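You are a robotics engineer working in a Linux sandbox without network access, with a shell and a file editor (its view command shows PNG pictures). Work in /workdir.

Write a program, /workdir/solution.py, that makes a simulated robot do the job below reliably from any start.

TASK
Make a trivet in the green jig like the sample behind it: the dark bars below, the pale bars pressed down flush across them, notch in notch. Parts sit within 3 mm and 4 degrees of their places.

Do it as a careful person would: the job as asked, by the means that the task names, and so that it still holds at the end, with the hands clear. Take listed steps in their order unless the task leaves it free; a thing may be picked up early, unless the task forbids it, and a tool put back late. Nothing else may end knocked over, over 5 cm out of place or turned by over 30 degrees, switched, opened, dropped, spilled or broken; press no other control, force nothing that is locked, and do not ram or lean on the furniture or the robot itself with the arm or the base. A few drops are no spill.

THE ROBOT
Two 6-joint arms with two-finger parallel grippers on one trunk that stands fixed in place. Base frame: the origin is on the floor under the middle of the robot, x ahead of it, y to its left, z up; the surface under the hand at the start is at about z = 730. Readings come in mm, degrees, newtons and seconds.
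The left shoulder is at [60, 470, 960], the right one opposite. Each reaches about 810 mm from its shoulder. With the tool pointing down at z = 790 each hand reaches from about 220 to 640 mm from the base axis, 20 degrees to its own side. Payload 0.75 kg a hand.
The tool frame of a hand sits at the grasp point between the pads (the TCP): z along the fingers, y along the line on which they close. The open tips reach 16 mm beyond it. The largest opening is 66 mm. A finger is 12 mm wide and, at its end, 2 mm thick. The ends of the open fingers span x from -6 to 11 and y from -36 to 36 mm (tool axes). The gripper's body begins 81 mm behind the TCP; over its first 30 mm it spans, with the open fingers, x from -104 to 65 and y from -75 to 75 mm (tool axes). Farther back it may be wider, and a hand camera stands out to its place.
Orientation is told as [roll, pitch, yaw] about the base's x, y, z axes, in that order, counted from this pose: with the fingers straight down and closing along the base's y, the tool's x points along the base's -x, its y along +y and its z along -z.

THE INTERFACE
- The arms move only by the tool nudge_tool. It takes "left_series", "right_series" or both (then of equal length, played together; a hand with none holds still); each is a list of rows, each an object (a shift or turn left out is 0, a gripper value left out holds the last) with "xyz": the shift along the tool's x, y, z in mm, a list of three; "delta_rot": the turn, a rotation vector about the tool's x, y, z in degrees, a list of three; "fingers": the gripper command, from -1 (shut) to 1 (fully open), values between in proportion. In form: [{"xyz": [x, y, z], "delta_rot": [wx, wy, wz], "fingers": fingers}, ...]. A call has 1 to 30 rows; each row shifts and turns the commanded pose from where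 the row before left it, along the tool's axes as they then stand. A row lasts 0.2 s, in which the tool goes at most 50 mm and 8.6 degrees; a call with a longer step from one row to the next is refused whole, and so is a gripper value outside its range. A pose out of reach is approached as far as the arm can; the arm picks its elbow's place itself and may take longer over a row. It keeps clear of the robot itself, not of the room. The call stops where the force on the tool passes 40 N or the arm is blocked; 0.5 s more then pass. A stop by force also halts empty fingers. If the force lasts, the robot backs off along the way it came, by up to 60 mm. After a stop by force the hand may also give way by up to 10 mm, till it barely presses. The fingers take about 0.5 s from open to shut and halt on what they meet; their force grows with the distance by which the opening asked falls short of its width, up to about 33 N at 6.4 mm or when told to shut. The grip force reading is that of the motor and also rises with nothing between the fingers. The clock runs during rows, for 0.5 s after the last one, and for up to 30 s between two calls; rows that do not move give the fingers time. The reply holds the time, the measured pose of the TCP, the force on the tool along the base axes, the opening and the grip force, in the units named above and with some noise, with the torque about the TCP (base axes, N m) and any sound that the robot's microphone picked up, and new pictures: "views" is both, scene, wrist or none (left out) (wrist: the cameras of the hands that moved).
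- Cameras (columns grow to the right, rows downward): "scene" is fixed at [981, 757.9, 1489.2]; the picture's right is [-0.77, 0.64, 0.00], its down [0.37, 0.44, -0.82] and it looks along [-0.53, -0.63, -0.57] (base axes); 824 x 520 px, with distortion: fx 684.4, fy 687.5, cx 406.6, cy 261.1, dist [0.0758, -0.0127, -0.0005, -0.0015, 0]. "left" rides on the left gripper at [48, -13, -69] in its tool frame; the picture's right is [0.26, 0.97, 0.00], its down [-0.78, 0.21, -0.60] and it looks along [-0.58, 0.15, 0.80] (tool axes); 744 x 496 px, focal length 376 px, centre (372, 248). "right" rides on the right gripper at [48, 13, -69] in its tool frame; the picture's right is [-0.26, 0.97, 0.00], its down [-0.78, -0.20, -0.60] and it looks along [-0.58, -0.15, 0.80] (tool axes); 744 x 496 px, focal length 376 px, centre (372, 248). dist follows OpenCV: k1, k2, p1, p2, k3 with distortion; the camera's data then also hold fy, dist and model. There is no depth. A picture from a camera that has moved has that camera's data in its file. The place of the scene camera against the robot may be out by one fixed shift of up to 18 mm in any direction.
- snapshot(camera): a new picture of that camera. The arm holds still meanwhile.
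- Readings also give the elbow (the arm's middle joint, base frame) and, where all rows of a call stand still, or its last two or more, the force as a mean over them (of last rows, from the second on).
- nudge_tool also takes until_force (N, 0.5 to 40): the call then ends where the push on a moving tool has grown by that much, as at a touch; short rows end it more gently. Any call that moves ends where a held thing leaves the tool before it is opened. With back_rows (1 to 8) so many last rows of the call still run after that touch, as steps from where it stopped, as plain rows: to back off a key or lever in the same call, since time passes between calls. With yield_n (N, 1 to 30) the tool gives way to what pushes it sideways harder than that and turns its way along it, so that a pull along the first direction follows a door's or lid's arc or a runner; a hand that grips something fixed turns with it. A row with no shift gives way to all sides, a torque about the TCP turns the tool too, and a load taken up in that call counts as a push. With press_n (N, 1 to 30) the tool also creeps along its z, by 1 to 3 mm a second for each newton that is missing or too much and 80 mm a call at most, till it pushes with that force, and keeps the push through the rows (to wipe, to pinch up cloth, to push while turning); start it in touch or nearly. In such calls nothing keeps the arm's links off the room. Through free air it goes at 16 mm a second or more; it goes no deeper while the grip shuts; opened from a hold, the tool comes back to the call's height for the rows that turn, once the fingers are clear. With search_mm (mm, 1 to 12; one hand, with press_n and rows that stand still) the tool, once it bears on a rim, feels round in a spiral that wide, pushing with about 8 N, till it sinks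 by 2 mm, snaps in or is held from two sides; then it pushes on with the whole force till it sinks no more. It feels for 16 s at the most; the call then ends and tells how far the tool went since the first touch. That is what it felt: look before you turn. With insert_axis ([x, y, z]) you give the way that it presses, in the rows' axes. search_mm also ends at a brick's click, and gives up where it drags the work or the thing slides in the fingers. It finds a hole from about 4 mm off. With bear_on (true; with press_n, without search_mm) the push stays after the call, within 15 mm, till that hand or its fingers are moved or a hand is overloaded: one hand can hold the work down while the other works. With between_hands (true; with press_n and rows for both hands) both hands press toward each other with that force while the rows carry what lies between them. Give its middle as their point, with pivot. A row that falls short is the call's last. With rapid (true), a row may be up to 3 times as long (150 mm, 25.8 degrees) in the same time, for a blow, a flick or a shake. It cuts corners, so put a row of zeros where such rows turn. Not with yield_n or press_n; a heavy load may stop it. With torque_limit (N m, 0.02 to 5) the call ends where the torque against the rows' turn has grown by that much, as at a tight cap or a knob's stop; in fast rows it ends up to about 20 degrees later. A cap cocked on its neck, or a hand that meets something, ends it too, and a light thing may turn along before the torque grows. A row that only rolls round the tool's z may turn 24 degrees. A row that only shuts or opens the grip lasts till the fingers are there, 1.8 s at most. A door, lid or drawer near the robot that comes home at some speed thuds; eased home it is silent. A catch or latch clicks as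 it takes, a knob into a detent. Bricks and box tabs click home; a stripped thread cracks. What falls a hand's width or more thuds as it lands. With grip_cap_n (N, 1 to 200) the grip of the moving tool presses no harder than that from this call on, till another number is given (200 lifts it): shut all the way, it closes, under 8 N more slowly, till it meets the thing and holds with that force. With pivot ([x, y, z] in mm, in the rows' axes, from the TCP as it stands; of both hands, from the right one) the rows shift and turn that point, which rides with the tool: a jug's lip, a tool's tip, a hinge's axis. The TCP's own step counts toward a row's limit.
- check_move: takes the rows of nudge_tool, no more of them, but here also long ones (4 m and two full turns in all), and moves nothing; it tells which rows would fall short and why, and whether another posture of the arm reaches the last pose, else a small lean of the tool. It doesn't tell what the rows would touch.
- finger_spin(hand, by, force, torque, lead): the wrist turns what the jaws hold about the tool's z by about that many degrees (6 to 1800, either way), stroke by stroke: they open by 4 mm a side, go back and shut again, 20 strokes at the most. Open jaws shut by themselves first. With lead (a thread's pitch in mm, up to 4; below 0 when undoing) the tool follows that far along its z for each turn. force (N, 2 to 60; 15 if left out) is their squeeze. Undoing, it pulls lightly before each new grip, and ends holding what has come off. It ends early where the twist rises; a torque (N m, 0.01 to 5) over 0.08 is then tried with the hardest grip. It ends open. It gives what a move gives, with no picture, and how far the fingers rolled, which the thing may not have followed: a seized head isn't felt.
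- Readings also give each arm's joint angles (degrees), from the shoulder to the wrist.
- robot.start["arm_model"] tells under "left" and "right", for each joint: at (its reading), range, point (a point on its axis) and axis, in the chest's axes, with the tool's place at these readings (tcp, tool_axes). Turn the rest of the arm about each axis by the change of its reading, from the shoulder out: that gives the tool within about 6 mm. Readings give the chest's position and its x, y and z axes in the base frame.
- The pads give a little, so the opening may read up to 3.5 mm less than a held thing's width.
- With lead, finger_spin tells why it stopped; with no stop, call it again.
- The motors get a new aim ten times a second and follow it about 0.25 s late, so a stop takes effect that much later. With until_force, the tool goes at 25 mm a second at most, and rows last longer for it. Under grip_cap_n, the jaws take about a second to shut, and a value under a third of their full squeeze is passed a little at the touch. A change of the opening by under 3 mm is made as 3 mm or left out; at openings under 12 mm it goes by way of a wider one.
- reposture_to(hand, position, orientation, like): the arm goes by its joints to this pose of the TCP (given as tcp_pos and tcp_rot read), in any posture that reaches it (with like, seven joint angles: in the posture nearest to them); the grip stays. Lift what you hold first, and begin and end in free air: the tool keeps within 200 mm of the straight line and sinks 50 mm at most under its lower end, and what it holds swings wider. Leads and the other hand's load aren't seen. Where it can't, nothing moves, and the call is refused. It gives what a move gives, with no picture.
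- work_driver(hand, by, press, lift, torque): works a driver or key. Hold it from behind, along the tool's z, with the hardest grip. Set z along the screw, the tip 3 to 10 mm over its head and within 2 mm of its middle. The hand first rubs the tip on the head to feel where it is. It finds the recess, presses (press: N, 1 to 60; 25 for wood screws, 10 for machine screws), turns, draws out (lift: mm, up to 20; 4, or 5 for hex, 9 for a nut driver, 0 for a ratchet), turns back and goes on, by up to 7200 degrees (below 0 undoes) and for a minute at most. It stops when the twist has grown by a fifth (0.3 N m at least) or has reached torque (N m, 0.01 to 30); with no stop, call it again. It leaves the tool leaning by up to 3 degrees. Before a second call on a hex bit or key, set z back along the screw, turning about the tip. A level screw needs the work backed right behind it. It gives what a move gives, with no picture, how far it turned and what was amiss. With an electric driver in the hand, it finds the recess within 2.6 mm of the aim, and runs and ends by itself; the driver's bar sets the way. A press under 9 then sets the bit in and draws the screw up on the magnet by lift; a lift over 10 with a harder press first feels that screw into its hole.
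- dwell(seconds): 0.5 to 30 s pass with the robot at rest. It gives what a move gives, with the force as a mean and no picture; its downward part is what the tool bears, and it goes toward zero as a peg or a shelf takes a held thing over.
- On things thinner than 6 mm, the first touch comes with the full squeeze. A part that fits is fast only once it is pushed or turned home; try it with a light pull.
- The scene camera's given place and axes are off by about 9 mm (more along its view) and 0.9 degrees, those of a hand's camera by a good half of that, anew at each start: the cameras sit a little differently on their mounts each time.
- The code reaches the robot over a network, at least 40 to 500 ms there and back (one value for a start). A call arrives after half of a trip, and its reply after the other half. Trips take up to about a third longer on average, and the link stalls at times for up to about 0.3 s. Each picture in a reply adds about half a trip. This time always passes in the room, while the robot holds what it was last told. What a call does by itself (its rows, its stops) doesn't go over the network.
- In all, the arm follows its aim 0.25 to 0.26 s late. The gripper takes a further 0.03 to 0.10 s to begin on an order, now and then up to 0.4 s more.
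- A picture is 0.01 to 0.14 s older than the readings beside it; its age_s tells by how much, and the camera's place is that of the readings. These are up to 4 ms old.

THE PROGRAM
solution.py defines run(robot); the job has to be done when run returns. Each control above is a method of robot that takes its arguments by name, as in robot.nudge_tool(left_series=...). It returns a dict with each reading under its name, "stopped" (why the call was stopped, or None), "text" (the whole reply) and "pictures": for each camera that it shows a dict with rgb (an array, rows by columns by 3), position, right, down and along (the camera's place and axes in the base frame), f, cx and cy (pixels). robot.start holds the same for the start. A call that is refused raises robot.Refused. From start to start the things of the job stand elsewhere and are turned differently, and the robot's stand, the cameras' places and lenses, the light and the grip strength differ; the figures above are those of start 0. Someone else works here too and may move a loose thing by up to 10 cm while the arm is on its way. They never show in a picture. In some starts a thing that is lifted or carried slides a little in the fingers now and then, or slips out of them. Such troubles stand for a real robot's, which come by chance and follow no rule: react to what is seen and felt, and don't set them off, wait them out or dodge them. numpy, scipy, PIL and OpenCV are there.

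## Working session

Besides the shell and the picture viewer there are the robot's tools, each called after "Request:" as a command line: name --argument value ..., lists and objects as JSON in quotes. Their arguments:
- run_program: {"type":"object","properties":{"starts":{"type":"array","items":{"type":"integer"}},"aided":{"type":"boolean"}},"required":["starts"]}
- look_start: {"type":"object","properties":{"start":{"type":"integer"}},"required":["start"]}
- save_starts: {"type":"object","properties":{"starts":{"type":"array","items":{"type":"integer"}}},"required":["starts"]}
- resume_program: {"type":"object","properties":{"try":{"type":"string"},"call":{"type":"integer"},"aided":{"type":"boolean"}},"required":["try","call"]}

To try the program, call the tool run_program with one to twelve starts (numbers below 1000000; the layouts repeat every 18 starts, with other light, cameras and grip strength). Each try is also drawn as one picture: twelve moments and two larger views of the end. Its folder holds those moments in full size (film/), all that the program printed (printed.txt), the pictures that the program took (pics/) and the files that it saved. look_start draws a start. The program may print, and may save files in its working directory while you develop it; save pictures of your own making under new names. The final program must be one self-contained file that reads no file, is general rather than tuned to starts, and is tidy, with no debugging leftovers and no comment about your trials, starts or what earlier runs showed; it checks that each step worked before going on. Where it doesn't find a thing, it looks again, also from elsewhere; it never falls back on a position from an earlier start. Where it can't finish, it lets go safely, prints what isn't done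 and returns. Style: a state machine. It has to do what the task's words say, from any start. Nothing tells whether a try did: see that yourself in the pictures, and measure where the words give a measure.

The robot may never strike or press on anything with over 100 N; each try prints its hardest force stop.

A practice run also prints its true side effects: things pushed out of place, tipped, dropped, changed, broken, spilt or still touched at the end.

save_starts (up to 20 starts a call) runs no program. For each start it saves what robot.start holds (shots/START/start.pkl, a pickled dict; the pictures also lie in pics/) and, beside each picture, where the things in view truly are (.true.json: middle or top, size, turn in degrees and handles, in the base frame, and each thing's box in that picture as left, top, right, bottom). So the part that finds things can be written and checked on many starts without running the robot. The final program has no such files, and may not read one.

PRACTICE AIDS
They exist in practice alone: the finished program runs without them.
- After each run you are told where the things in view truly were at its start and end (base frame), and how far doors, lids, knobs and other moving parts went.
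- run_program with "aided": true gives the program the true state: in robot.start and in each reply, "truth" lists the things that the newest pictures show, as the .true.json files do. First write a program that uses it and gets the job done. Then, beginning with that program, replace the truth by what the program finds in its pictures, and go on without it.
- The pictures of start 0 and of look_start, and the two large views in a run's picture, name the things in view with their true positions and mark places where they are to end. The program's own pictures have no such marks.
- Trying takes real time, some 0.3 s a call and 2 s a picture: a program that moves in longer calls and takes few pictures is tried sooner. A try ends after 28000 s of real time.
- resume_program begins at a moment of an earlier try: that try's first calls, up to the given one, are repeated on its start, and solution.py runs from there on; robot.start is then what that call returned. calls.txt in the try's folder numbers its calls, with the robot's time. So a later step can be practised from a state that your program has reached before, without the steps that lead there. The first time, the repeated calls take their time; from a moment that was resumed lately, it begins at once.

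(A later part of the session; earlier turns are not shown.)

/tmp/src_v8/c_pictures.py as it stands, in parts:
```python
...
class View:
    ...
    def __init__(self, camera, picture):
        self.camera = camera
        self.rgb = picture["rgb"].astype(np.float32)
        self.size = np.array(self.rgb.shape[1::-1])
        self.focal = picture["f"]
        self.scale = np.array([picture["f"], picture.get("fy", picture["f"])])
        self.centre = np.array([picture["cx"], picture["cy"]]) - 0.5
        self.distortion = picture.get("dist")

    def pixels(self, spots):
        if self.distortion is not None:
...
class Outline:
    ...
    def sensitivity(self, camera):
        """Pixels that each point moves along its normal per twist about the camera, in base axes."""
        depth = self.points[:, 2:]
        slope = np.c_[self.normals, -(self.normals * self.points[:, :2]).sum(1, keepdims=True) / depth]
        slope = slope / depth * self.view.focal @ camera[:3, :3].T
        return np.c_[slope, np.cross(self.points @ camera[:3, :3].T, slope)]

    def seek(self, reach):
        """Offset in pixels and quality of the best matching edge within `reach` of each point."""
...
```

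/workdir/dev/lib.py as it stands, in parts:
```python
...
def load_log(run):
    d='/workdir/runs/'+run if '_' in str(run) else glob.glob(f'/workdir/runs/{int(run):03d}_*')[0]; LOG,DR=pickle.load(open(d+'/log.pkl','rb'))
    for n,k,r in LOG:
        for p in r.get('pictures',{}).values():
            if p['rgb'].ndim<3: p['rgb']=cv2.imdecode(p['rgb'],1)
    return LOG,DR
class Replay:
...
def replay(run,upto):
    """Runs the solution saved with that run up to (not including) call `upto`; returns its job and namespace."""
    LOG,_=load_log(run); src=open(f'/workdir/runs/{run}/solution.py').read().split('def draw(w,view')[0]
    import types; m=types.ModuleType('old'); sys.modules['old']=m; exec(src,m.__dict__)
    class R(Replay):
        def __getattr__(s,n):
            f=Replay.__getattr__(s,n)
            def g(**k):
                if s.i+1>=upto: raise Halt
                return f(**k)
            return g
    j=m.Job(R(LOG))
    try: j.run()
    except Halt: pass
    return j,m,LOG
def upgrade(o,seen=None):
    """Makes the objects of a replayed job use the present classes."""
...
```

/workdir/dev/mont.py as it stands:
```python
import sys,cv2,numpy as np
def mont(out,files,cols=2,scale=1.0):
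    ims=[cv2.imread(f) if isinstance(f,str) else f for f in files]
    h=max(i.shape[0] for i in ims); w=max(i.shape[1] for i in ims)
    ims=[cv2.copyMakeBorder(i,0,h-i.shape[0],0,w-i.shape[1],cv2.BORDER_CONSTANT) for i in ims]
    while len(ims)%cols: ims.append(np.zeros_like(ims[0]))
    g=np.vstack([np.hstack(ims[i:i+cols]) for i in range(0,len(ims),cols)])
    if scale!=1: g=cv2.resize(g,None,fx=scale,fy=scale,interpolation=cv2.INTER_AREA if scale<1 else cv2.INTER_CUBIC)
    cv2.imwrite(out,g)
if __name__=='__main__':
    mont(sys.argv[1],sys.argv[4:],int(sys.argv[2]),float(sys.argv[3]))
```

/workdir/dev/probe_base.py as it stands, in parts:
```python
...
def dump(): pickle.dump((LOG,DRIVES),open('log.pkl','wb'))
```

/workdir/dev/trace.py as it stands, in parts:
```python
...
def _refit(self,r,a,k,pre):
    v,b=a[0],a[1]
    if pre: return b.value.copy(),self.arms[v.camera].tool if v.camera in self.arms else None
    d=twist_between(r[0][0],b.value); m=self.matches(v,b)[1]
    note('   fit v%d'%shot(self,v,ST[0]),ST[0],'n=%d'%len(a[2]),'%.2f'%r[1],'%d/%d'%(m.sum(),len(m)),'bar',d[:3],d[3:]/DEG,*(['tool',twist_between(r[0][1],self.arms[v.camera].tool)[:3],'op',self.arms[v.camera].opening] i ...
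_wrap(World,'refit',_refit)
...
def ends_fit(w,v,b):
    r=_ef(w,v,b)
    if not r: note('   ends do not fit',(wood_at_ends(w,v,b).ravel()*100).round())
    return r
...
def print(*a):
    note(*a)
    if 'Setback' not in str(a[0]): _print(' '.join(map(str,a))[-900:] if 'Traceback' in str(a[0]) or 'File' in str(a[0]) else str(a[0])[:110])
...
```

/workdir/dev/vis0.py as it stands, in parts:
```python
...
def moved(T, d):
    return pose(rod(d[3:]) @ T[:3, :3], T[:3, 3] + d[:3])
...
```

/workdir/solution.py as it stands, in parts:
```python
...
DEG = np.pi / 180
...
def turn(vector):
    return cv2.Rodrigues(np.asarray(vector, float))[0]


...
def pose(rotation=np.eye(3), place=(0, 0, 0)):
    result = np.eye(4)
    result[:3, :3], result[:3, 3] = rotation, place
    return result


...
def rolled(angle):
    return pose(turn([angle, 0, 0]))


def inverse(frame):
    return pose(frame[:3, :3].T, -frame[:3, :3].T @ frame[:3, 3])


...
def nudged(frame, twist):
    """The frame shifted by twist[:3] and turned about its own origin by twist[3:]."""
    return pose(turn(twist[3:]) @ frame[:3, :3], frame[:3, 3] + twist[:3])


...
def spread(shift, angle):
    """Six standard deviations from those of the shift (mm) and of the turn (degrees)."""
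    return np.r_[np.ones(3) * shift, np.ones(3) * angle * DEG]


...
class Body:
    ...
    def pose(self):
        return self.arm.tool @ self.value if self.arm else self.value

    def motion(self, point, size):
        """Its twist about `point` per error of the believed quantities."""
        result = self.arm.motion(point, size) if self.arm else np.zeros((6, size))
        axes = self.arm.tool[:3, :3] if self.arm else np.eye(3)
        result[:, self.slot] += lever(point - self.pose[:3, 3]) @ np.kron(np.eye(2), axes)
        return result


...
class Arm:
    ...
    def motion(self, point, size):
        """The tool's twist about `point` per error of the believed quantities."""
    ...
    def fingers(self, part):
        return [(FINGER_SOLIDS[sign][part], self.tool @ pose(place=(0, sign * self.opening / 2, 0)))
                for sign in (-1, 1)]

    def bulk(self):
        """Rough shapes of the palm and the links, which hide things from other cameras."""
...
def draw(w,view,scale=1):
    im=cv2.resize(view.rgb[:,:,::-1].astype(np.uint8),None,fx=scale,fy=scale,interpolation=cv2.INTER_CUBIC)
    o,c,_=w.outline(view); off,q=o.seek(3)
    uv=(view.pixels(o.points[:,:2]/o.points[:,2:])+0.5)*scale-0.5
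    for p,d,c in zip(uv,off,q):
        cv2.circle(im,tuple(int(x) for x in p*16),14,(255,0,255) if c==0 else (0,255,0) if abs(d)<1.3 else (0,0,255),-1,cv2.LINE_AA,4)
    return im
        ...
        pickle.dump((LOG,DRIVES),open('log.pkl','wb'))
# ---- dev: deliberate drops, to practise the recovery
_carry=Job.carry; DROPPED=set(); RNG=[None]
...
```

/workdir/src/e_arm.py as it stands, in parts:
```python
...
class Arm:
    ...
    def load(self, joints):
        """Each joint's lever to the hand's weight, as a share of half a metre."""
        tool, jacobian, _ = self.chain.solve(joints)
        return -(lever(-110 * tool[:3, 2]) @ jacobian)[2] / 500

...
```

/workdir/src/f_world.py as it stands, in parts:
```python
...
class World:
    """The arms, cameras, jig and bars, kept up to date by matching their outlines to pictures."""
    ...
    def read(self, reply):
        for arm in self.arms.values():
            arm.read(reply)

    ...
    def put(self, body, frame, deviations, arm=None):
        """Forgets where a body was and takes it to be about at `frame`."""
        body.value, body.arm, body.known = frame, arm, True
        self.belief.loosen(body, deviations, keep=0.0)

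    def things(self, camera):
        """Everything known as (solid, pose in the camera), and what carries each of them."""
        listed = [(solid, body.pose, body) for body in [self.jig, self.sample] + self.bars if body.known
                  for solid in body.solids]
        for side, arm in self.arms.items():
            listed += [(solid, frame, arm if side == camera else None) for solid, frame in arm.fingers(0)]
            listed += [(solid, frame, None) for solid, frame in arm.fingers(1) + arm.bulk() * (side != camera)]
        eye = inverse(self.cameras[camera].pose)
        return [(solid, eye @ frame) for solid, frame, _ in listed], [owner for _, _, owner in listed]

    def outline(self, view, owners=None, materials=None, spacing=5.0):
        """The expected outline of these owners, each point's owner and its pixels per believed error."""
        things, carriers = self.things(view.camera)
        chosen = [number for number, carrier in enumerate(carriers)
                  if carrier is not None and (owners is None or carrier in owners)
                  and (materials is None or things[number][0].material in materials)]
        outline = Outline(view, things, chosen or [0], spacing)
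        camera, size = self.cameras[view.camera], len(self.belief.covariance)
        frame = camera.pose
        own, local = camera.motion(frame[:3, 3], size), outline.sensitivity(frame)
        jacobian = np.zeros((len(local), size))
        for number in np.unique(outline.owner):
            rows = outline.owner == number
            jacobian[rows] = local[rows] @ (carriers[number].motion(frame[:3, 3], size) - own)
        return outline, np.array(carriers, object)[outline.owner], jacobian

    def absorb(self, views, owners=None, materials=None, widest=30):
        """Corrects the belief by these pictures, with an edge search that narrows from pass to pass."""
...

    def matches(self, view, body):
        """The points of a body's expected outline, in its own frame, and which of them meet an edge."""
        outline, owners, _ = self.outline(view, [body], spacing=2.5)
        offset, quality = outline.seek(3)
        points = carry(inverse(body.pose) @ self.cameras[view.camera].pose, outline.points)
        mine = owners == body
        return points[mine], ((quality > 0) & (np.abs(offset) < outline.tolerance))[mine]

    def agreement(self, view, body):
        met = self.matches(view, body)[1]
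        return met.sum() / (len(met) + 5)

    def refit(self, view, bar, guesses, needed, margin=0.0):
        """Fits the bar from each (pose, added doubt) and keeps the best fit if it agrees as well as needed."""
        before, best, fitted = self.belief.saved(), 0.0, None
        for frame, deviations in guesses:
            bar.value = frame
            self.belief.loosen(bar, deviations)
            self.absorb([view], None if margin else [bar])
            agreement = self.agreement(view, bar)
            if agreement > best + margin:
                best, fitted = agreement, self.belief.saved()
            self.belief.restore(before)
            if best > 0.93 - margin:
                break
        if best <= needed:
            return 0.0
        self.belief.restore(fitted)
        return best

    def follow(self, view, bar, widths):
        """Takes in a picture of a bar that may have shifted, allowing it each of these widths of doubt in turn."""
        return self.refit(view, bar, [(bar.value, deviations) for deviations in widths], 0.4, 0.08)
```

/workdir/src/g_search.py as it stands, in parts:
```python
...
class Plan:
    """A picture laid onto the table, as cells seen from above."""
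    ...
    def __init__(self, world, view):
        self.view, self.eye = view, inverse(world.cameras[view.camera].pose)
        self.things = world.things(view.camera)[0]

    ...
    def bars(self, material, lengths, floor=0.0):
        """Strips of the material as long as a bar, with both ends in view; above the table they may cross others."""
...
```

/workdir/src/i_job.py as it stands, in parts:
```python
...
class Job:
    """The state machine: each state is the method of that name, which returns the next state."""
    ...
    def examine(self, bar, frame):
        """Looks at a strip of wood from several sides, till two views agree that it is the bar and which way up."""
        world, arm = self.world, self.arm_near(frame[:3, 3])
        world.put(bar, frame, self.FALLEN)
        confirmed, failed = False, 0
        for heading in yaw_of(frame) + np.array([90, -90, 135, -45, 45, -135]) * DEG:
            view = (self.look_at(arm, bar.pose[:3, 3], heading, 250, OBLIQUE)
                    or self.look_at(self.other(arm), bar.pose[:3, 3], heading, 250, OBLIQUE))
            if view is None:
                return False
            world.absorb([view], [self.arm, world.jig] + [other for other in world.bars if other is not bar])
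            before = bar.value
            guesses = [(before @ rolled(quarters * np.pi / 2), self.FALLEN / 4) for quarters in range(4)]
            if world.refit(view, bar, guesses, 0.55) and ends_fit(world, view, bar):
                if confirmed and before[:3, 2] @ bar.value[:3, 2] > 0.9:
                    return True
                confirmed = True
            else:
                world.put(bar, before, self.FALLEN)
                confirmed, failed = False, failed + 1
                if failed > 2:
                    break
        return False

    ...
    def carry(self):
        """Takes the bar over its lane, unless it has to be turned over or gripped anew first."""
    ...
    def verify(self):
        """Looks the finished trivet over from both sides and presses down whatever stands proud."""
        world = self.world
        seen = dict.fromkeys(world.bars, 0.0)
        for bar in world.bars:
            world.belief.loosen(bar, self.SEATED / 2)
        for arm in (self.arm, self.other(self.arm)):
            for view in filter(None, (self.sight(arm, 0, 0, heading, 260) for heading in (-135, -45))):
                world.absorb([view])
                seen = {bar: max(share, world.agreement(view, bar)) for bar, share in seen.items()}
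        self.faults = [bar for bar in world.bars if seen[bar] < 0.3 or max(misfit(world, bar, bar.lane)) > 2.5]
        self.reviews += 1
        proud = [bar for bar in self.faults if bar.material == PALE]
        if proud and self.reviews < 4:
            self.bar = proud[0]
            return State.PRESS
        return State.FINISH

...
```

```bash
cd /workdir; for s in 23 27; do echo == $s; grep -E "^#|TEST|Setback|examine|meeting|hand_over #|lay_down #|!call|ends do|verify v" runs/009_start$s/trace.txt | grep -v "test drop" | cut -c1-150; done
```

```text
== 23
#14 t=0 right dark 124 mm bar [297.3 -16.7 739. ] -> 0 cost 0.1 tilt -0 off -20 roll 0 lean 0
#32 t=92 right dark 124 mm bar [351.3  68.6 739. ] -> 4 cost 0.6 tilt 14 off -23 roll 0 lean 0
TEST DROP share 0.00 roll -45
   examine d124 at [369.8  71.3 739. ] [  0.   0. 102.]
   examined True [369.6  71.4 737.2] [179.   0. 102.]
#48 t=144 left dark 124 mm bar [368.6  71.3 739. ] -> None cost 1.1 tilt -14 off -17 roll 0 lean None
   meeting cost 2.5 giver [371.1  20.6 903.4] taker tip [-51.4  -0.2   0. ] giver tip [17.6 -0.1 -2.6]
   hand_over #68 -> CARRY
   meeting cost 2.2 giver [334.5 -38.3 900.9] taker tip [13.8  0.  -0. ] giver tip [-51.   -0.5  -0.1]
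   hand_over #79 -> CARRY
   lay_down #84 -> RELEASE
   examine d124 at [310.5  33.4 739. ] [ 0.  0. 72.]
   examined True [311.9  36.  737.6] [-2. -0. 74.]
#91 t=238 right dark 124 mm bar [311.2  36.3 739. ] -> 4 cost 0.0 tilt -0 off -20 roll 0 lean 0
#112 t=274 right dark 190 mm bar [534.7   1.6 739. ] -> 1 cost 2.4 tilt 24 off 14 roll -8 lean 0
#131 t=306 right dark 218 mm bar [492.8  59.6 739. ] -> 2 cost 3.8 tilt 24 off 52 roll -8 lean 0
TEST DROP share 0.57 roll 20
   examine d218 at [494.1  -7.7 751. ] [ 0.  0. 12.]
   ends do not fit [29. 22. nan  0.]
   examined True [495.5 -13.1 737.5] [-15.   2.  11.]
#146 t=344 left dark 190 mm bar [478.7 161.3 739. ] -> [300. -48.] cost 4.1 tilt -0 off -20 roll 0 lean 0
   lay_down #160 -> RELEASE
#164 t=380 right dark 190 mm bar [299.9 -44.6 739. ] -> 3 cost 0.1 tilt -0 off -20 roll 0 lean 0
#184 t=416 left dark 218 mm bar [495.6 -12.2 736.1] -> [324.  24.] cost 5.2 tilt 14 off -23 roll 8 lean 0
   lay_down #202 -> RELEASE
   examine d218 at [319.7  21.3 739. ] [ 0.  0. 75.]
   examined True [320.5  22.4 737.9] [-2. -0. 74.]
#209 t=470 right dark 218 mm bar [320.   22.7 739. ] -> 2 cost 0.0 tilt -0 off -20 roll 0 lean 0
#228 t=503 right pale 190 mm bar [ 572.7 -414.   739. ] -> 1 cost 0.0 tilt -0 off -20 roll 0 lean 0
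Setback in INSERT: the bar did not go down
#269 t=562 right pale 218 mm bar [ 584.9 -343.2  739. ] -> 2 cost 0.1 tilt -0 off -20 roll 0 lean 0
TEST DROP share 0.93 roll -45
   examine p218 at [ 489.1 -160.9  769. ] [  0.   0. 102.]
   examined True [ 491.4 -158.4  767. ] [-90.   0. 102.]
#282 t=595 right pale 218 mm bar [ 491.4 -158.4  767. ] -> None cost 1.1 tilt -14 off -17 roll 0 lean None
   meeting cost 2.5 giver [371.3 -19.3 901.9] taker tip [54.4  0.   2.2] giver tip [-16.7  -0.8   0. ]
   hand_over #301 -> CARRY
   lay_down #307 -> RELEASE
#311 t=648 right pale 190 mm bar [ 478.5 -292.7  739. ] -> 3 cost 0.1 tilt -0 off -20 roll 0 lean 0
TEST DROP share 0.72 roll 0
   examine p190 at [ 509.3 -177.1  769. ] [ 0.  0. 65.]
   examined True [ 508.9 -178.5  768.3] [ 0. -0. 65.]
#326 t=685 right pale 190 mm bar [ 508.9 -178.5  768.3] -> 3 cost 0.1 tilt -0 off -20 roll 0 lean 0
#355 t=727 right pale 124 mm bar [ 303.1 -274.1  739. ] -> 0 cost 0.1 tilt -0 off -20 roll 0 lean 0
TEST DROP share 1.00 roll 0
   examine p124 at [ 394.6 -138.6  769. ] [ 0.  0. 82.]
   examined True [ 394.  -139.6  764.8] [116.  -3.  84.]
#372 t=767 right pale 124 mm bar [ 394.  -139.6  764.8] -> None cost 1.2 tilt -14 off -17 roll 0 lean None
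Setback in GRASP: the fingers did not close on the bar
   examine p124 at [ 393.3 -137.5  751. ] [ 0.  0. 85.]
   examined True [ 393.  -139.2  759.5] [-2. -0. 86.]
#385 t=805 right pale 124 mm bar [ 393.  -139.2  759.5] -> 0 cost 0.1 tilt -0 off -20 roll 0 lean 0
#417 t=849 right pale 124 mm bar [ 403.5 -378.   739. ] -> 4 cost 0.1 tilt -0 off -20 roll 0 lean 0
#447 t=897 left pale 218 mm bar [455.7 109.7 739. ] -> [300. -60.] cost 4.1 tilt -0 off -20 roll 0 lean 0
   lay_down #460 -> RELEASE
#464 t=928 right pale 218 mm bar [301.7 -60.3 739. ] -> 2 cost 0.1 tilt -0 off -20 roll 0 lean 0
   verify v165 [('d124', [0.4, -0.2]), ('d190', [0.4, 1.1]), ('d218', [0.3, 0.8]), ('d190', [0.4, 0.1]), ('d124', [0.5, 0.4]), ('p124', [0.6, -0.3]), 
== 27
#14 t=0 right dark 124 mm bar [295.8 120.6 739. ] -> 0 cost 0.8 tilt 14 off 15 roll 0 lean 0
#35 t=103 right dark 124 mm bar [354.6 107.  739. ] -> 4 cost 1.4 tilt -14 off -17 roll -8 lean 0
TEST DROP share 1.00 roll 0
   examine d124 at [488.9 -40.5 751. ] [  0.   0. 147.]
   examined True [490.3 -38.2 747.6] [ 91.   0. 146.]
#48 t=147 left dark 124 mm bar [490.3 -38.2 747.6] -> None cost 2.0 tilt -24 off -16 roll 0 lean None
   examine d124 at [ 469.5 -114.4  751. ] [  0.   0. 145.]
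   examined True [ 472.3 -112.6  747.6] [ 92.   0. 146.]
#56 t=182 right dark 124 mm bar [ 472.3 -112.6  747.6] -> None cost 1.2 tilt -14 off -17 roll 0 lean None
   meeting cost 2.9 giver [450.7 -17.9 900.1] taker tip [52.3 -0.   2.2] giver tip [-17.9  -2.1  -0. ]
   hand_over #77 -> CARRY
   lay_down #82 -> RELEASE
   examine d124 at [337.8 123.2 739. ] [ 0.  0. 45.]
   examined True [336.2 123.7 738.6] [-1. -0. 46.]
#90 t=266 right dark 124 mm bar [336.4 123.9 739. ] -> 4 cost 1.4 tilt -14 off -17 roll 8 lean 0
#109 t=303 left dark 190 mm bar [527.1 196.2 739. ] -> 3 cost 4.1 tilt 32 off 50 roll 0 lean 0
#128 t=338 left dark 218 mm bar [498.4 111.8 739. ] -> [300.  12.] cost 4.1 tilt -0 off -20 roll 0 lean 0
   lay_down #140 -> RELEASE
#144 t=370 right dark 218 mm bar [300.7  13.5 739. ] -> 2 cost 0.1 tilt -0 off -20 roll 0 lean 0
   ends do not fit [16. nan  0. nan]
   examine d218 at [300.  12. 739.] [ 0.  0. 90.]
   examined True [301.1  12.6 738. ] [-1. -0. 91.]
#150 t=400 right dark 218 mm bar [300.5  12.7 739. ] -> 2 cost 0.1 tilt -0 off -20 roll 0 lean 0
TEST DROP share 0.49 roll 0
   examine d218 at [365.7 -30.5 751. ] [ 0.  0. 42.]
   examined True [363.6 -29.8 748.3] [-88.  -0.  41.]
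#165 t=439 left dark 218 mm bar [363.6 -29.8 748.3] -> None cost 1.1 tilt -14 off -17 roll 0 lean None
   meeting cost 2.9 giver [431.6  17.4 900.5] taker tip [-54.8   0.   -0.8] giver tip [15.8  1.3 -0.1]
   hand_over #186 -> CARRY
   lay_down #191 -> RELEASE
#195 t=500 right dark 218 mm bar [299.5  13.3 739. ] -> 2 cost 0.1 tilt -0 off -20 roll 0 lean 0
#213 t=529 left dark 190 mm bar [487.2  72.1 739. ] -> [300.  12.] cost 4.1 tilt -0 off -20 roll 0 lean 0
   lay_down #226 -> RELEASE
#230 t=561 right dark 190 mm bar [301.2  13.3 739. ] -> 1 cost 0.1 tilt -0 off -20 roll 0 lean 0
#251 t=598 right pale 190 mm bar [ 499.8 -377.4  739. ] -> 1 cost 0.1 tilt -0 off -20 roll 0 lean 0
TEST DROP share 0.00 roll 0
   examine p190 at [ 504.2 -375.6  739. ] [  0.   0. 178.]
   examined True [ 501.7 -375.4  738.4] [ -0.  -0. 175.]
#265 t=634 right pale 190 mm bar [ 501.7 -375.8  739. ] -> 1 cost 0.1 tilt -0 off -20 roll 0 lean 0
#298 t=685 right pale 218 mm bar [ 488.  -298.4  739. ] -> 2 cost 0.1 tilt -0 off -20 roll 0 lean 0
TEST DROP share 0.52 roll -45
   examine p218 at [ 489.4 -226.4  739. ] [0. 0. 5.]
   examined True [ 486.6 -226.3  738.6] [179.  -0.   6.]
#313 t=719 right pale 218 mm bar [ 486.8 -226.   739. ] -> None cost 1.5 tilt -0 off -58 roll 0 lean None
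   meeting cost 1.9 giver [326.6 -12.5 902.3] taker tip [15.2 -1.  -0. ] giver tip [-57.    0.1  -1.5]
   hand_over #334 -> CARRY
   meeting cost 2.3 giver [422.4  22.3 899.8] taker tip [-57.6  -0.    1. ] giver tip [15.9 -1.7 -0. ]
   hand_over #345 -> CARRY
   lay_down #350 -> RELEASE
#354 t=803 right pale 218 mm bar [ 506.4 -324.6  739. ] -> 2 cost 0.0 tilt -0 off -20 roll 0 lean 0
#385 t=848 right pale 190 mm bar [ 562.9 -237.9  739. ] -> 3 cost 0.1 tilt -0 off -20 roll 0 lean 0
   !call 392 stopped in row 6 (right hand): the held thing left the tool; the commanded pose is now the measured one []
Setback in GRASP: stopped in row 6 (right hand): the held thing left the tool; the commanded pose is now the measured one
   examine p190 at [ 550.8 -223.5  739. ] [  0.   0. 178.]
   examined True [ 547.3 -223.2  738.8] [179.   0. 177.]
#397 t=882 right pale 190 mm bar [ 547.4 -223.4  739. ] -> None cost 2.3 tilt -0 off -58 roll -8 lean None
   meeting cost 1.9 giver [326.  -12.8 902.1] taker tip [15.2 -1.  -0. ] giver tip [-57.7  -0.4  -1.6]
   hand_over #417 -> CARRY
   meeting cost 2.3 giver [421.4  22.2 899.8] taker tip [-57.6  -0.    1. ] giver tip [16.8 -1.3 -0. ]
   hand_over #428 -> CARRY
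   lay_down #433 -> RELEASE
#437 t=972 right pale 190 mm bar [ 491.5 -336.6  739. ] -> 3 cost 0.1 tilt -0 off -20 roll 0 lean 0
TEST DROP share 0.88 roll 0
   examine p190 at [ 519.7 -116.8  769. ] [ 0.  0. 78.]
   examined True [ 517.4 -119.7  769. ] [ 1. -0. 79.]
#451 t=1002 right pale 190 mm bar [ 517.4 -119.7  769. ] -> 3 cost 0.1 tilt -0 off -20 roll 0 lean 0
#483 t=1050 right pale 124 mm bar [ 298.6 -248.4  739. ] -> 0 cost 0.1 tilt -0 off -20 roll 0 lean 0
#516 t=1098 right pale 124 mm bar [ 348.2 -307.6  739. ] -> 4 cost 0.8 tilt -14 off -17 roll 0 lean 0
TEST DROP share 0.37 roll 0
   examine p124 at [ 326.1 -249.6  739. ] [  0.   0. 142.]
   examined True [ 326.5 -252.4  737.7] [-180.    0.  142.]
#530 t=1132 right pale 124 mm bar [ 326.1 -253.2  739. ] -> None cost 1.2 tilt -14 off -17 roll 0 lean None
   meeting cost 3.0 giver [370.7 -19.3 902.2] taker tip [-51.4   0.2  -0. ] giver tip [17.4  0.1 -0.7]
   hand_over #549 -> CARRY
   meeting cost 1.5 giver [334.2  38.7 900.7] taker tip [16.4  0.   2.2] giver tip [-51.4   0.5  -0. ]
   hand_over #560 -> CARRY
   lay_down #565 -> RELEASE
#569 t=1210 right pale 124 mm bar [ 395. -337.  739.] -> 4 cost 0.8 tilt 14 off 16 roll 0 lean 0
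   verify v205 [('d124', [0.2, -0.3]), ('d190', [0.1, 0.6]), ('d218', [0.2, 1.3]), ('d190', [0.1, 0.7]), ('d124', [0.5, -0.1]), ('p124', [0.5, 0.5]), 
```

```bash
cd /workdir; awk '/TEST/{p=1} p' runs/009_start19/trace.txt | head -40 | cut -c1-150
```

```text
TEST DROP share 1.00 roll -20
Setback in CARRY: test drop
   recover #42 -> CHOOSE
   find v19 right []
   find v20 right []
   examine d124 at [409.7  13.9 739. ] [  0.   0. 138.]
   fit v21 search n=4 0.00 1/186 bar [0. 0. 0.] [0. 0. 0.] tool [0. 0. 0.] op 65.9
   fit v22 search n=4 0.87 177/198 bar [-1.8  2.2  9.8] [-1.8 -6.2 -3.8] tool [ 0. -0. -0.] op 65.9
   fit v23 search n=4 0.57 99/169 bar [-0.  -0.3  0.3] [-119.2  131.3  -23.1] tool [-0. -0. -0.] op 65.9
   fit v24 search n=4 0.00 12/167 bar [0. 0. 0.] [0. 0. 0.] tool [0. 0. 0.] op 65.9
   fit v25 search n=4 0.00 82/220 bar [0. 0. 0.] [0. 0. 0.] tool [0. 0. 0.] op 65.9
   examined False [407.6  15.7 749. ] [175.   9. 131.]
   find v26 right []
   find v27 right []
   examine d124 at [403.3  15.3 739. ] [  0.   0. 132.]
   fit v28 search n=4 0.00 20/184 bar [0. 0. 0.] [0. 0. 0.] tool [0. 0. 0.] op 65.9
   fit v29 search n=4 0.89 165/180 bar [4.4 0.6 9.8] [-3.1 -7.6  0.2] tool [-0.  0. -0.] op 65.9
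   fit v30 search n=4 0.00 23/185 bar [0. 0. 0.] [0. 0. 0.] tool [0. 0. 0.] op 65.9
   fit v31 search n=4 0.75 157/203 bar [-0.8  0.3  1.6] [-50.7  54.5 -12.4] tool [0. 0. 0.] op 65.9
   fit v32 search n=4 0.00 59/202 bar [0. 0. 0.] [0. 0. 0.] tool [0. 0. 0.] op 65.9
   examined False [406.9  16.1 750.4] [ 72.   9. 131.]
   find v33 right []
   find v34 scene []
   find v35 left []
   find v36 left []
   find v37 left []
   find v38 left []
   find v39 left []
   examine d124 at [423.5  -8.1 739. ] [  0.   0. 120.]
   fit v40 search n=4 0.00 9/164 bar [0. 0. 0.] [0. 0. 0.] tool [0. 0. 0.] op 65.9
   fit v41 search n=4 0.00 9/147 bar [0. 0. 0.] [0. 0. 0.] tool [0. 0. 0.] op 65.9
   fit v42 search n=4 0.00 10/174 bar [0. 0. 0.] [0. 0. 0.] tool [0. 0. 0.] op 65.9
   examined False [423.5  -8.1 739. ] [  0.   0. 120.]
   find v43 left []
   find v44 left []
   find v45 left []
   find v46 left []
   find v47 left []
   find v48 left []
   find v49 right []
```

```bash
cd /workdir; R=runs/009_start19; dev/py dev/mont.py pics/m.png 3 0.62 $R/v019* $R/v020* $R/v021* $R/v022* $R/v023* $R/v024* $R/v025* $R/v029* $R/v031*
```

```text
(no output)
```

View /workdir/pics/m.png

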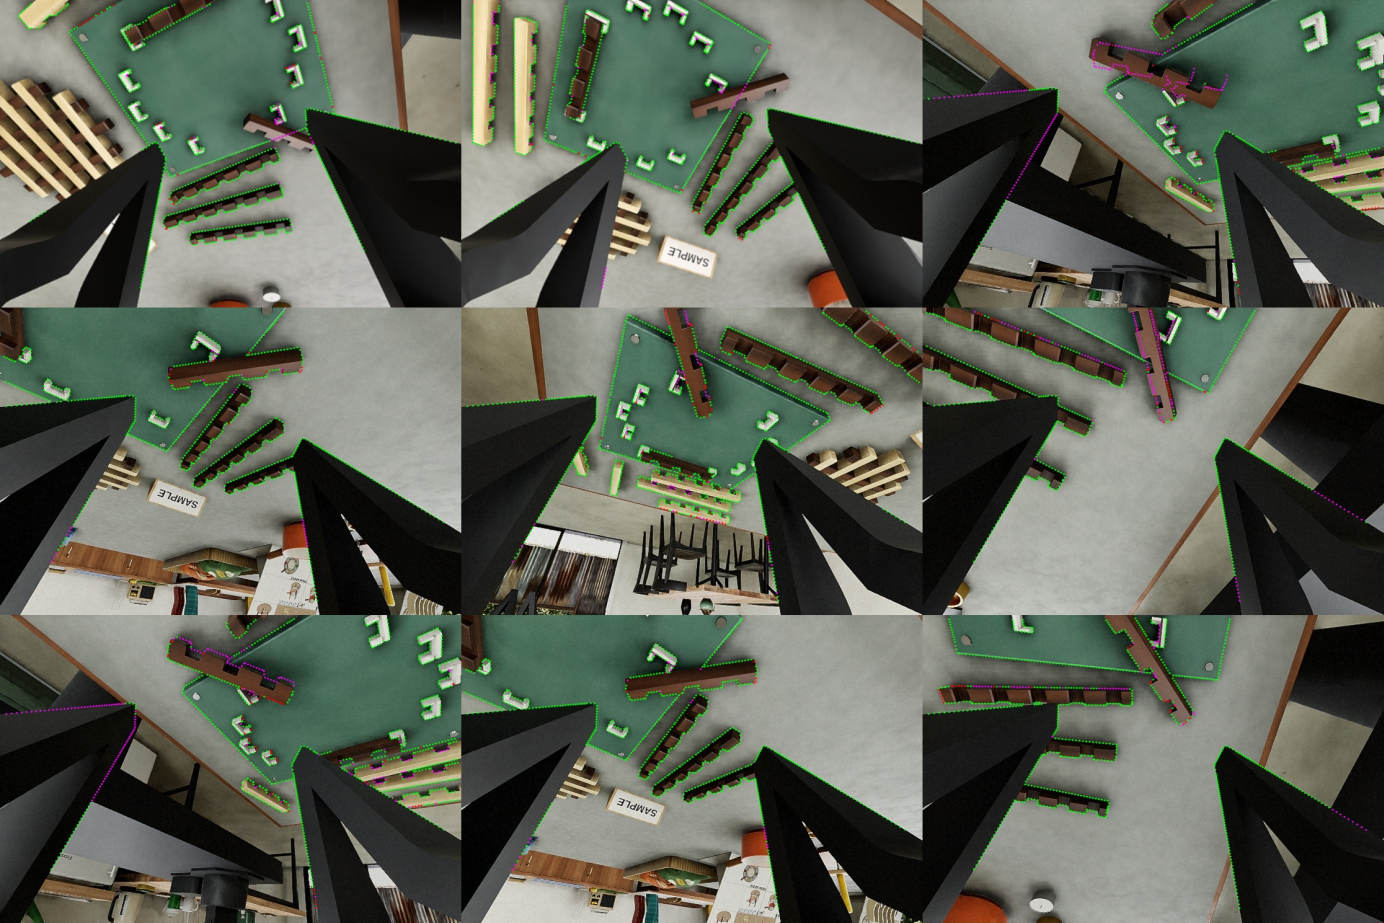

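```bash
cd /workdir; python3 - <<'E'
def sub(path, *pairs):
    s=open(path).read()
    for a,b in pairs:
        assert s.count(a)==1,(path,a,s.count(a))
        s=s.replace(a,b)
    open(path,'w').write(s)
sub('src/c_pictures.py',
('''        self.distortion = picture.get("dist")
''','''        self.distortion = picture.get("dist")
        self.pinned = None
'''))
sub('src/f_world.py',
('''    def things(self, camera):
        """Everything known as (solid, pose in the camera), and what carries each of them."""
        listed = [(solid, body.pose, body) for body in [self.jig, self.sample] + self.bars if body.known
                  for solid in body.solids]
        for side, arm in self.arms.items():
            listed += [(solid, frame, arm if side == camera else None) for solid, frame in arm.fingers(0)]
            listed += [(solid, frame, None) for solid, frame in arm.fingers(1) + arm.bulk() * (side != camera)]
        eye = inverse(self.cameras[camera].pose)
''','''    def robot_parts(self, view):
        parts = []
        for side, arm in self.arms.items():
            parts += [(solid, frame, arm if side == view.camera else None) for solid, frame in arm.fingers(0)]
            parts += [(solid, frame, None) for solid, frame in arm.fingers(1) + arm.bulk() * (side != view.camera)]
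        return parts

    def pin(self, view):
        """Notes where the camera and the arms are, so that the picture still serves after they have moved."""
        view.pinned = self.eye(view), [(solid, frame, None) for solid, frame, _ in self.robot_parts(view)]

    def eye(self, view):
        return view.pinned[0] if view.pinned else self.cameras[view.camera].pose

    def things(self, view):
        """Everything known as (solid, pose in the camera), and what carries each of them."""
        listed = [(solid, body.pose, body) for body in [self.jig, self.sample] + self.bars if body.known
                  for solid in body.solids]
        listed += view.pinned[1] if view.pinned else self.robot_parts(view)
        eye = inverse(self.eye(view))
'''),
("things, carriers = self.things(view.camera)","things, carriers = self.things(view)"),
('''        camera, size = self.cameras[view.camera], len(self.belief.covariance)
        frame = camera.pose
        own, local = camera.motion(frame[:3, 3], size), outline.sensitivity(frame)
        jacobian = np.zeros((len(local), size))
''','''        frame, size = self.eye(view), len(self.belief.covariance)
        own = 0 if view.pinned else self.cameras[view.camera].motion(frame[:3, 3], size)
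        local = outline.sensitivity(frame)
        jacobian = np.zeros((len(local), size))
'''),
('''    def matches(self, view, body):
        """The points of a body's expected outline, in its own frame, and which of them meet an edge."""
        outline, owners, _ = self.outline(view, [body], spacing=2.5)
        offset, quality = outline.seek(3)
        points = carry(inverse(body.pose) @ self.cameras[view.camera].pose, outline.points)
        mine = owners == body
        return points[mine], ((quality > 0) & (np.abs(offset) < outline.tolerance))[mine]

    def agreement(self, view, body):
        met = self.matches(view, body)[1]
        return met.sum() / (len(met) + 5)

    def refit(self, view, bar, guesses, needed, margin=0.0):
''','''    def agreement(self, views, body):
        """The share of a body's expected outline that meets an edge in these pictures."""
        met = []
        for view in views:
            outline, owners, _ = self.outline(view, [body], spacing=2.5)
            offset, quality = outline.seek(3)
            met += list(((quality > 0) & (np.abs(offset) < outline.tolerance))[owners == body])
        return sum(met) / (len(met) + 5)

    def refit(self, views, bar, guesses, needed, margin=0.0):
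'''),
('''            self.absorb([view], None if margin else [bar])
            agreement = self.agreement(view, bar)''','''            self.absorb(views, None if margin else [bar])
            agreement = self.agreement(views, bar)'''),
("return self.refit(view, bar, [(bar.value","return self.refit([view], bar, [(bar.value"))
s=open('src/g_search.py').read()
s=s.replace("inverse(world.cameras[view.camera].pose)","inverse(world.eye(view))").replace("world.things(view.camera)","world.things(view)").replace("world.agreement(view, ","world.agreement([view], ")
s+='''
def fit_stray(world, views, bar, frame):
    """Fits a bar that lies anyhow near `frame` to pinned pictures: first its line, then which way up it is."""
    ray = frame[:3, 3] - world.eye(views[0])[:3, 3]
    guesses = [nudged(frame, np.r_[ray * height / ray[2], 0, 0, 0]) @ pose(turn([0, pitch * DEG, 0])) @ rolled(roll)
               for height in (0, 9, -9) for pitch in (0, 8, -8) for roll in (0, np.pi / 2)]
    world.put(bar, frame, spread(4, 4))
    if not world.refit(views, bar, [(guess, np.zeros(6)) for guess in guesses], 0.35):
        return False
    line = bar.value
    level = line @ rolled(-np.arctan2(line[2, 1], line[2, 2]))
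    guesses = [start @ rolled(quarters * np.pi / 2) for start in (level, line) for quarters in range(4)]
    world.put(bar, line, spread(2, 3))
    return (world.refit(views, bar, [(guess, np.zeros(6)) for guess in guesses], 0.62) > 0
            and sum(not ends_fit(world, view, bar) for view in views) < len(views) / 2)

'''
open('src/g_search.py','w').write(s)
s=open('src/i_job.py').read()
s=s.replace("world.agreement(view, ","world.agreement([view], ").replace("world.refit(view, bar,","world.refit([view], bar,")
open('src/i_job.py','w').write(s)
s=open('dev/trace.py').read()
s=s.replace("    v,b=a[0],a[1]\n    if pre: return b.value","    v,b=a[0][-1],a[1]\n    if pre: return b.value").replace("; m=self.matches(v,b)[1]","").replace("'%d/%d'%(m.sum(),len(m)),","'' if r[1] else '(%.2f)'%self.agreement(a[0],b),")
open('dev/trace.py','w').write(s)
E
cat > dev/t7.py <<'E'
# replays a run, pins the views of each examination and refits with the present code
from lib import *
import lib,copy,types
run=sys.argv[1]; maxn=int(sys.argv[2])
LOG,_=load_log(run); full=open(f'/workdir/runs/{run}/solution.py').read(); src=full.split('def draw(w,view')[0]
m=types.ModuleType('old'); sys.modules['old']=m; exec(src,m.__dict__); m.print=lambda *a:None
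m.LOG=LOG; m.note=lambda *a:None
if '# ---- dev: deliberate' in full: exec(full[full.index('# ---- dev: deliberate'):],m.__dict__)
def pin(w,v):
    v.pinned=(w.cameras[v.camera].pose,[(s,f,None) for side,a in w.arms.items() for s,f in a.fingers(0)+a.fingers(1)+a.bulk()*(side!=v.camera)])
VS=[]; N=[0]
_ss=m.stray_strips
def ss(w,v):
    pin(w,v); VS[:]=[v]; r=_ss(w,v)
    if '-s' in sys.argv:
      for b in w.bars:
        if not b.known: print('strips',v.camera,[[(round(float(x[0]),2),x[1].round().tolist(),round(x[2]/DEG)) for x in m.Plan(w,v).bars(b.material,[b.length],f)[:1]] for f in (0,12,30)])
    return r
m.stray_strips=ss
_rf=m.World.refit; INEX=[False]
def rf(s,v,b,*a,**k):
    if INEX[0]: pin(s,v); VS.append(v)
    return _rf(s,v,b,*a,**k)
m.World.refit=rf
_ex=m.Job.examine
def ex(s,b,fr):
    del VS[1:]; INEX[0]=True; r=_ex(s,b,fr); INEX[0]=False
    rob=s.world.robot; s.world.robot=None; vw={k:a.view for k,a in s.world.arms.items()}
    w,b2,vs=copy.deepcopy((s.world,b,VS[:3])); s.world.robot=rob; upgrade(w); upgrade(vs)
    t=time.time(); ok=fit_stray(w,vs,b2,fr); t=time.time()-t; best=b2.value.copy(); sc=[]
    for q in range(4):
        w.put(b2,best@rolled(q*np.pi/2),spread(2,3)); w.absorb(vs,[b2]); sc.append(round(w.agreement(vs,b2),2))
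    e=lambda T: Rotation.from_matrix(T[:3,:3]).as_euler('xyz',degrees=True).round()
    print(b.name,'old',r,b.pose[:3,3].round(),e(b.pose),'new',ok,best[:3,3].round(),e(best),np.array(sc),'%.0fs'%t,flush=True)
    N[0]+=1
    if N[0]>=maxn: raise Halt
    return r
m.Job.examine=ex
try: m.Job(Replay(LOG)).run()
except Halt: pass
E
(dev/py dev/t7.py 009_start19 4 -s > /tmp/a.txt 2>&1 & dev/py dev/t7.py 009_start23 9 > /tmp/b.txt 2>&1; wait); cut -c1-170 /tmp/a.txt | tail -40; cat /tmp/b.txt
```

```text
strips right [[(0.39, [260.0, 0.0], 90)], [(0.35, [266.0, -8.0], 90)], []]
strips right [[(0.77, [410.0, 14.0], 138)], [(0.75, [405.0, 12.0], 138)], [(0.67, [402.0, 7.0], 138)]]
dark 124 mm bar old False [408.  16. 749.] [175.   9. 131.] new True [407.  17. 750.] [101.  10. 131.] [0.66 0.45 0.39 0.53] 13s
strips right [[(0.35, [261.0, -12.0], 85)], [(0.33, [268.0, -11.0], 85)], [(0.31, [283.0, -10.0], 85)]]
strips right [[(0.62, [403.0, 15.0], 132)], [(0.56, [404.0, 9.0], 132)], [(0.45, [407.0, -1.0], 132)]]
dark 124 mm bar old False [407.  16. 750.] [ 72.   9. 131.] new True [407.  16. 750.] [104.  10. 131.] [0.71 0.45 0.44 0.48] 12s
strips right [[(0.79, [409.0, 14.0], 138)], [(0.77, [406.0, 10.0], 138)], [(0.69, [403.0, 7.0], 138)]]
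strips scene [[(0.63, [398.0, 18.0], 125)], [(0.62, [408.0, 14.0], 125)], [(0.59, [423.0, 10.0], 128)]]
strips left [[(0.73, [414.0, 7.0], 132)], [(0.78, [406.0, 12.0], 130)], [(0.87, [400.0, 19.0], 132)]]
strips left [[(0.6, [416.0, 12.0], 140)], [(0.6, [411.0, 14.0], 140)], [(0.57, [399.0, 19.0], 140)]]
strips left [[(0.38, [413.0, -10.0], 122)], [(0.33, [416.0, 0.0], 122)], []]
strips left [[], [], []]
strips left [[(0.56, [424.0, -8.0], 120)], [(0.5, [421.0, 0.0], 120)], [(0.4, [417.0, 12.0], 120)]]
dark 124 mm bar old False [424.  -8. 739.] [  0.   0. 120.] new False [425.  -9. 739.] [ 88.  -8. 129.] [0.37 0.36 0.28 0.24] 12s
strips left [[], [], []]
strips left [[], [], []]
strips left [[(0.62, [414.0, 14.0], 132)], [(0.64, [410.0, 12.0], 132)], [(0.59, [399.0, 14.0], 135)]]
strips left [[], [], []]
strips left [[(0.68, [404.0, 5.0], 125)], [(0.8, [407.0, 10.0], 125)], [(0.77, [414.0, 20.0], 125)]]
strips left [[(0.8, [410.0, 6.0], 130)], [(0.88, [407.0, 10.0], 130)], [(0.89, [405.0, 18.0], 130)]]
strips right [[(0.63, [252.0, -216.0], 90)], [(0.64, [252.0, -220.0], 90)], [(0.64, [252.0, -226.0], 90)]]
dark 124 mm bar old False [ 252. -216.  739.] [ 0.  0. 90.] new False [ 250. -218.  735.] [ 8.  0. 90.] [0.43 0.33 0.3  0.28] 18s
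dark 124 mm bar old True [370.  71. 737.] [179.   0. 102.] new True [369.  71. 739.] [178.  -0. 102.] [0.82 0.47 0.57 0.49] 12s
dark 124 mm bar old True [312.  36. 738.] [-2. -0. 74.] new True [311.  36. 738.] [-2. -0. 74.] [0.82 0.49 0.6  0.44] 9s
dark 218 mm bar old True [496. -13. 737.] [-15.   2.  11.] new True [494.  -8. 745.] [-13.   3.  11.] [0.65 0.31 0.46 0.42] 14s
dark 218 mm bar old True [321.  22. 738.] [-2. -0. 74.] new True [320.  23. 738.] [-2. -0. 74.] [0.81 0.44 0.64 0.4 ] 61s
pale 218 mm bar old True [ 491. -158.  767.] [-90.   0. 102.] new True [ 492. -158.  767.] [-90.  -0. 102.] [0.88 0.48 0.58 0.54] 5s
pale 190 mm bar old True [ 509. -179.  768.] [ 0. -0. 65.] new True [ 509. -178.  769.] [ 0.  0. 65.] [0.93 0.4  0.63 0.4 ] 0s
pale 124 mm bar old True [ 394. -140.  765.] [116.  -3.  84.] new False [ 392. -140.  767.] [95. -3. 84.] [0.46 0.37 0.35 0.42] 4s
pale 124 mm bar old True [ 393. -139.  759.] [-2. -0. 86.] new True [ 393. -139.  759.] [-2. -0. 86.] [0.69 0.36 0.51 0.41] 4s
```

```bash
cd /workdir; python3 - <<'E'
s=open('dev/t7.py').read()
s=s.replace("    t=time.time(); ok=fit_stray","    pickle.dump((w,b2,vs,fr),open(f'/tmp/ex_{run}_{N[0]}.pkl','wb'))\n    if '-d' in sys.argv:\n        N[0]+=1\n        if N[0]>=maxn: raise Halt\n        return r\n    t=time.time(); ok=fit_stray")
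open('dev/t7.py','w').write(s)
E
(dev/py dev/t7.py 009_start19 4 -d > /tmp/a.txt 2>&1; dev/py dev/t7.py 009_start23 9 -d > /tmp/b.txt 2>&1 & dev/py dev/t7.py 009_start27 19 -d > /tmp/c.txt 2>&1; wait); tail -3 /tmp/a.txt /tmp/b.txt /tmp/c.txt; ls /tmp/ex_*; cat > dev/t8.py <<'E'
from lib import *
ims=[]
for f in sys.argv[1:]:
    w,b,vs,fr=pickle.load(open(f,'rb')); ok=fit_stray(w,vs,b,fr); print(ok,[round(w.agreement([v],b),2) for v in vs])
    for v in vs:
        p=carry(inverse(w.eye(v)),b.pose[:3,3]); c=(v.pixels(p[:2]/p[2])*2).astype(int); im=cv2.copyMakeBorder(draw(w,v,2),300,300,300,300,0)
        ims.append(im[c[1]+300-160:c[1]+300+160,c[0]+300-240:c[0]+300+240])
mont('pics/m.png',ims,3,1)
E
dev/py dev/t8.py /tmp/ex_009_start19_0.pkl /tmp/ex_009_start23_6.pkl /tmp/ex_009_start23_2.pkl
```

```text
/tmp/ex_009_start19_0.pkl
/tmp/ex_009_start19_1.pkl
/tmp/ex_009_start19_2.pkl
/tmp/ex_009_start19_3.pkl
/tmp/ex_009_start23_0.pkl
/tmp/ex_009_start23_1.pkl
/tmp/ex_009_start23_2.pkl
/tmp/ex_009_start23_3.pkl
/tmp/ex_009_start23_4.pkl
/tmp/ex_009_start23_5.pkl
/tmp/ex_009_start23_6.pkl
/tmp/ex_009_start23_7.pkl
/tmp/ex_009_start27_0.pkl
/tmp/ex_009_start27_1.pkl
/tmp/ex_009_start27_2.pkl
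/tmp/ex_009_start27_3.pkl
/tmp/ex_009_start27_4.pkl
/tmp/ex_009_start27_5.pkl
/tmp/ex_009_start27_6.pkl
/tmp/ex_009_start27_7.pkl
/tmp/ex_009_start27_8.pkl
/tmp/ex_009_start27_9.pkl
True [np.float64(0.72), np.float64(0.51), np.float64(0.75)]
False [np.float64(0.37), np.float64(0.43), np.float64(0.55)]
True [np.float64(0.76), np.float64(0.51), np.float64(0.74)]tail: option used in invalid context -- 3
```

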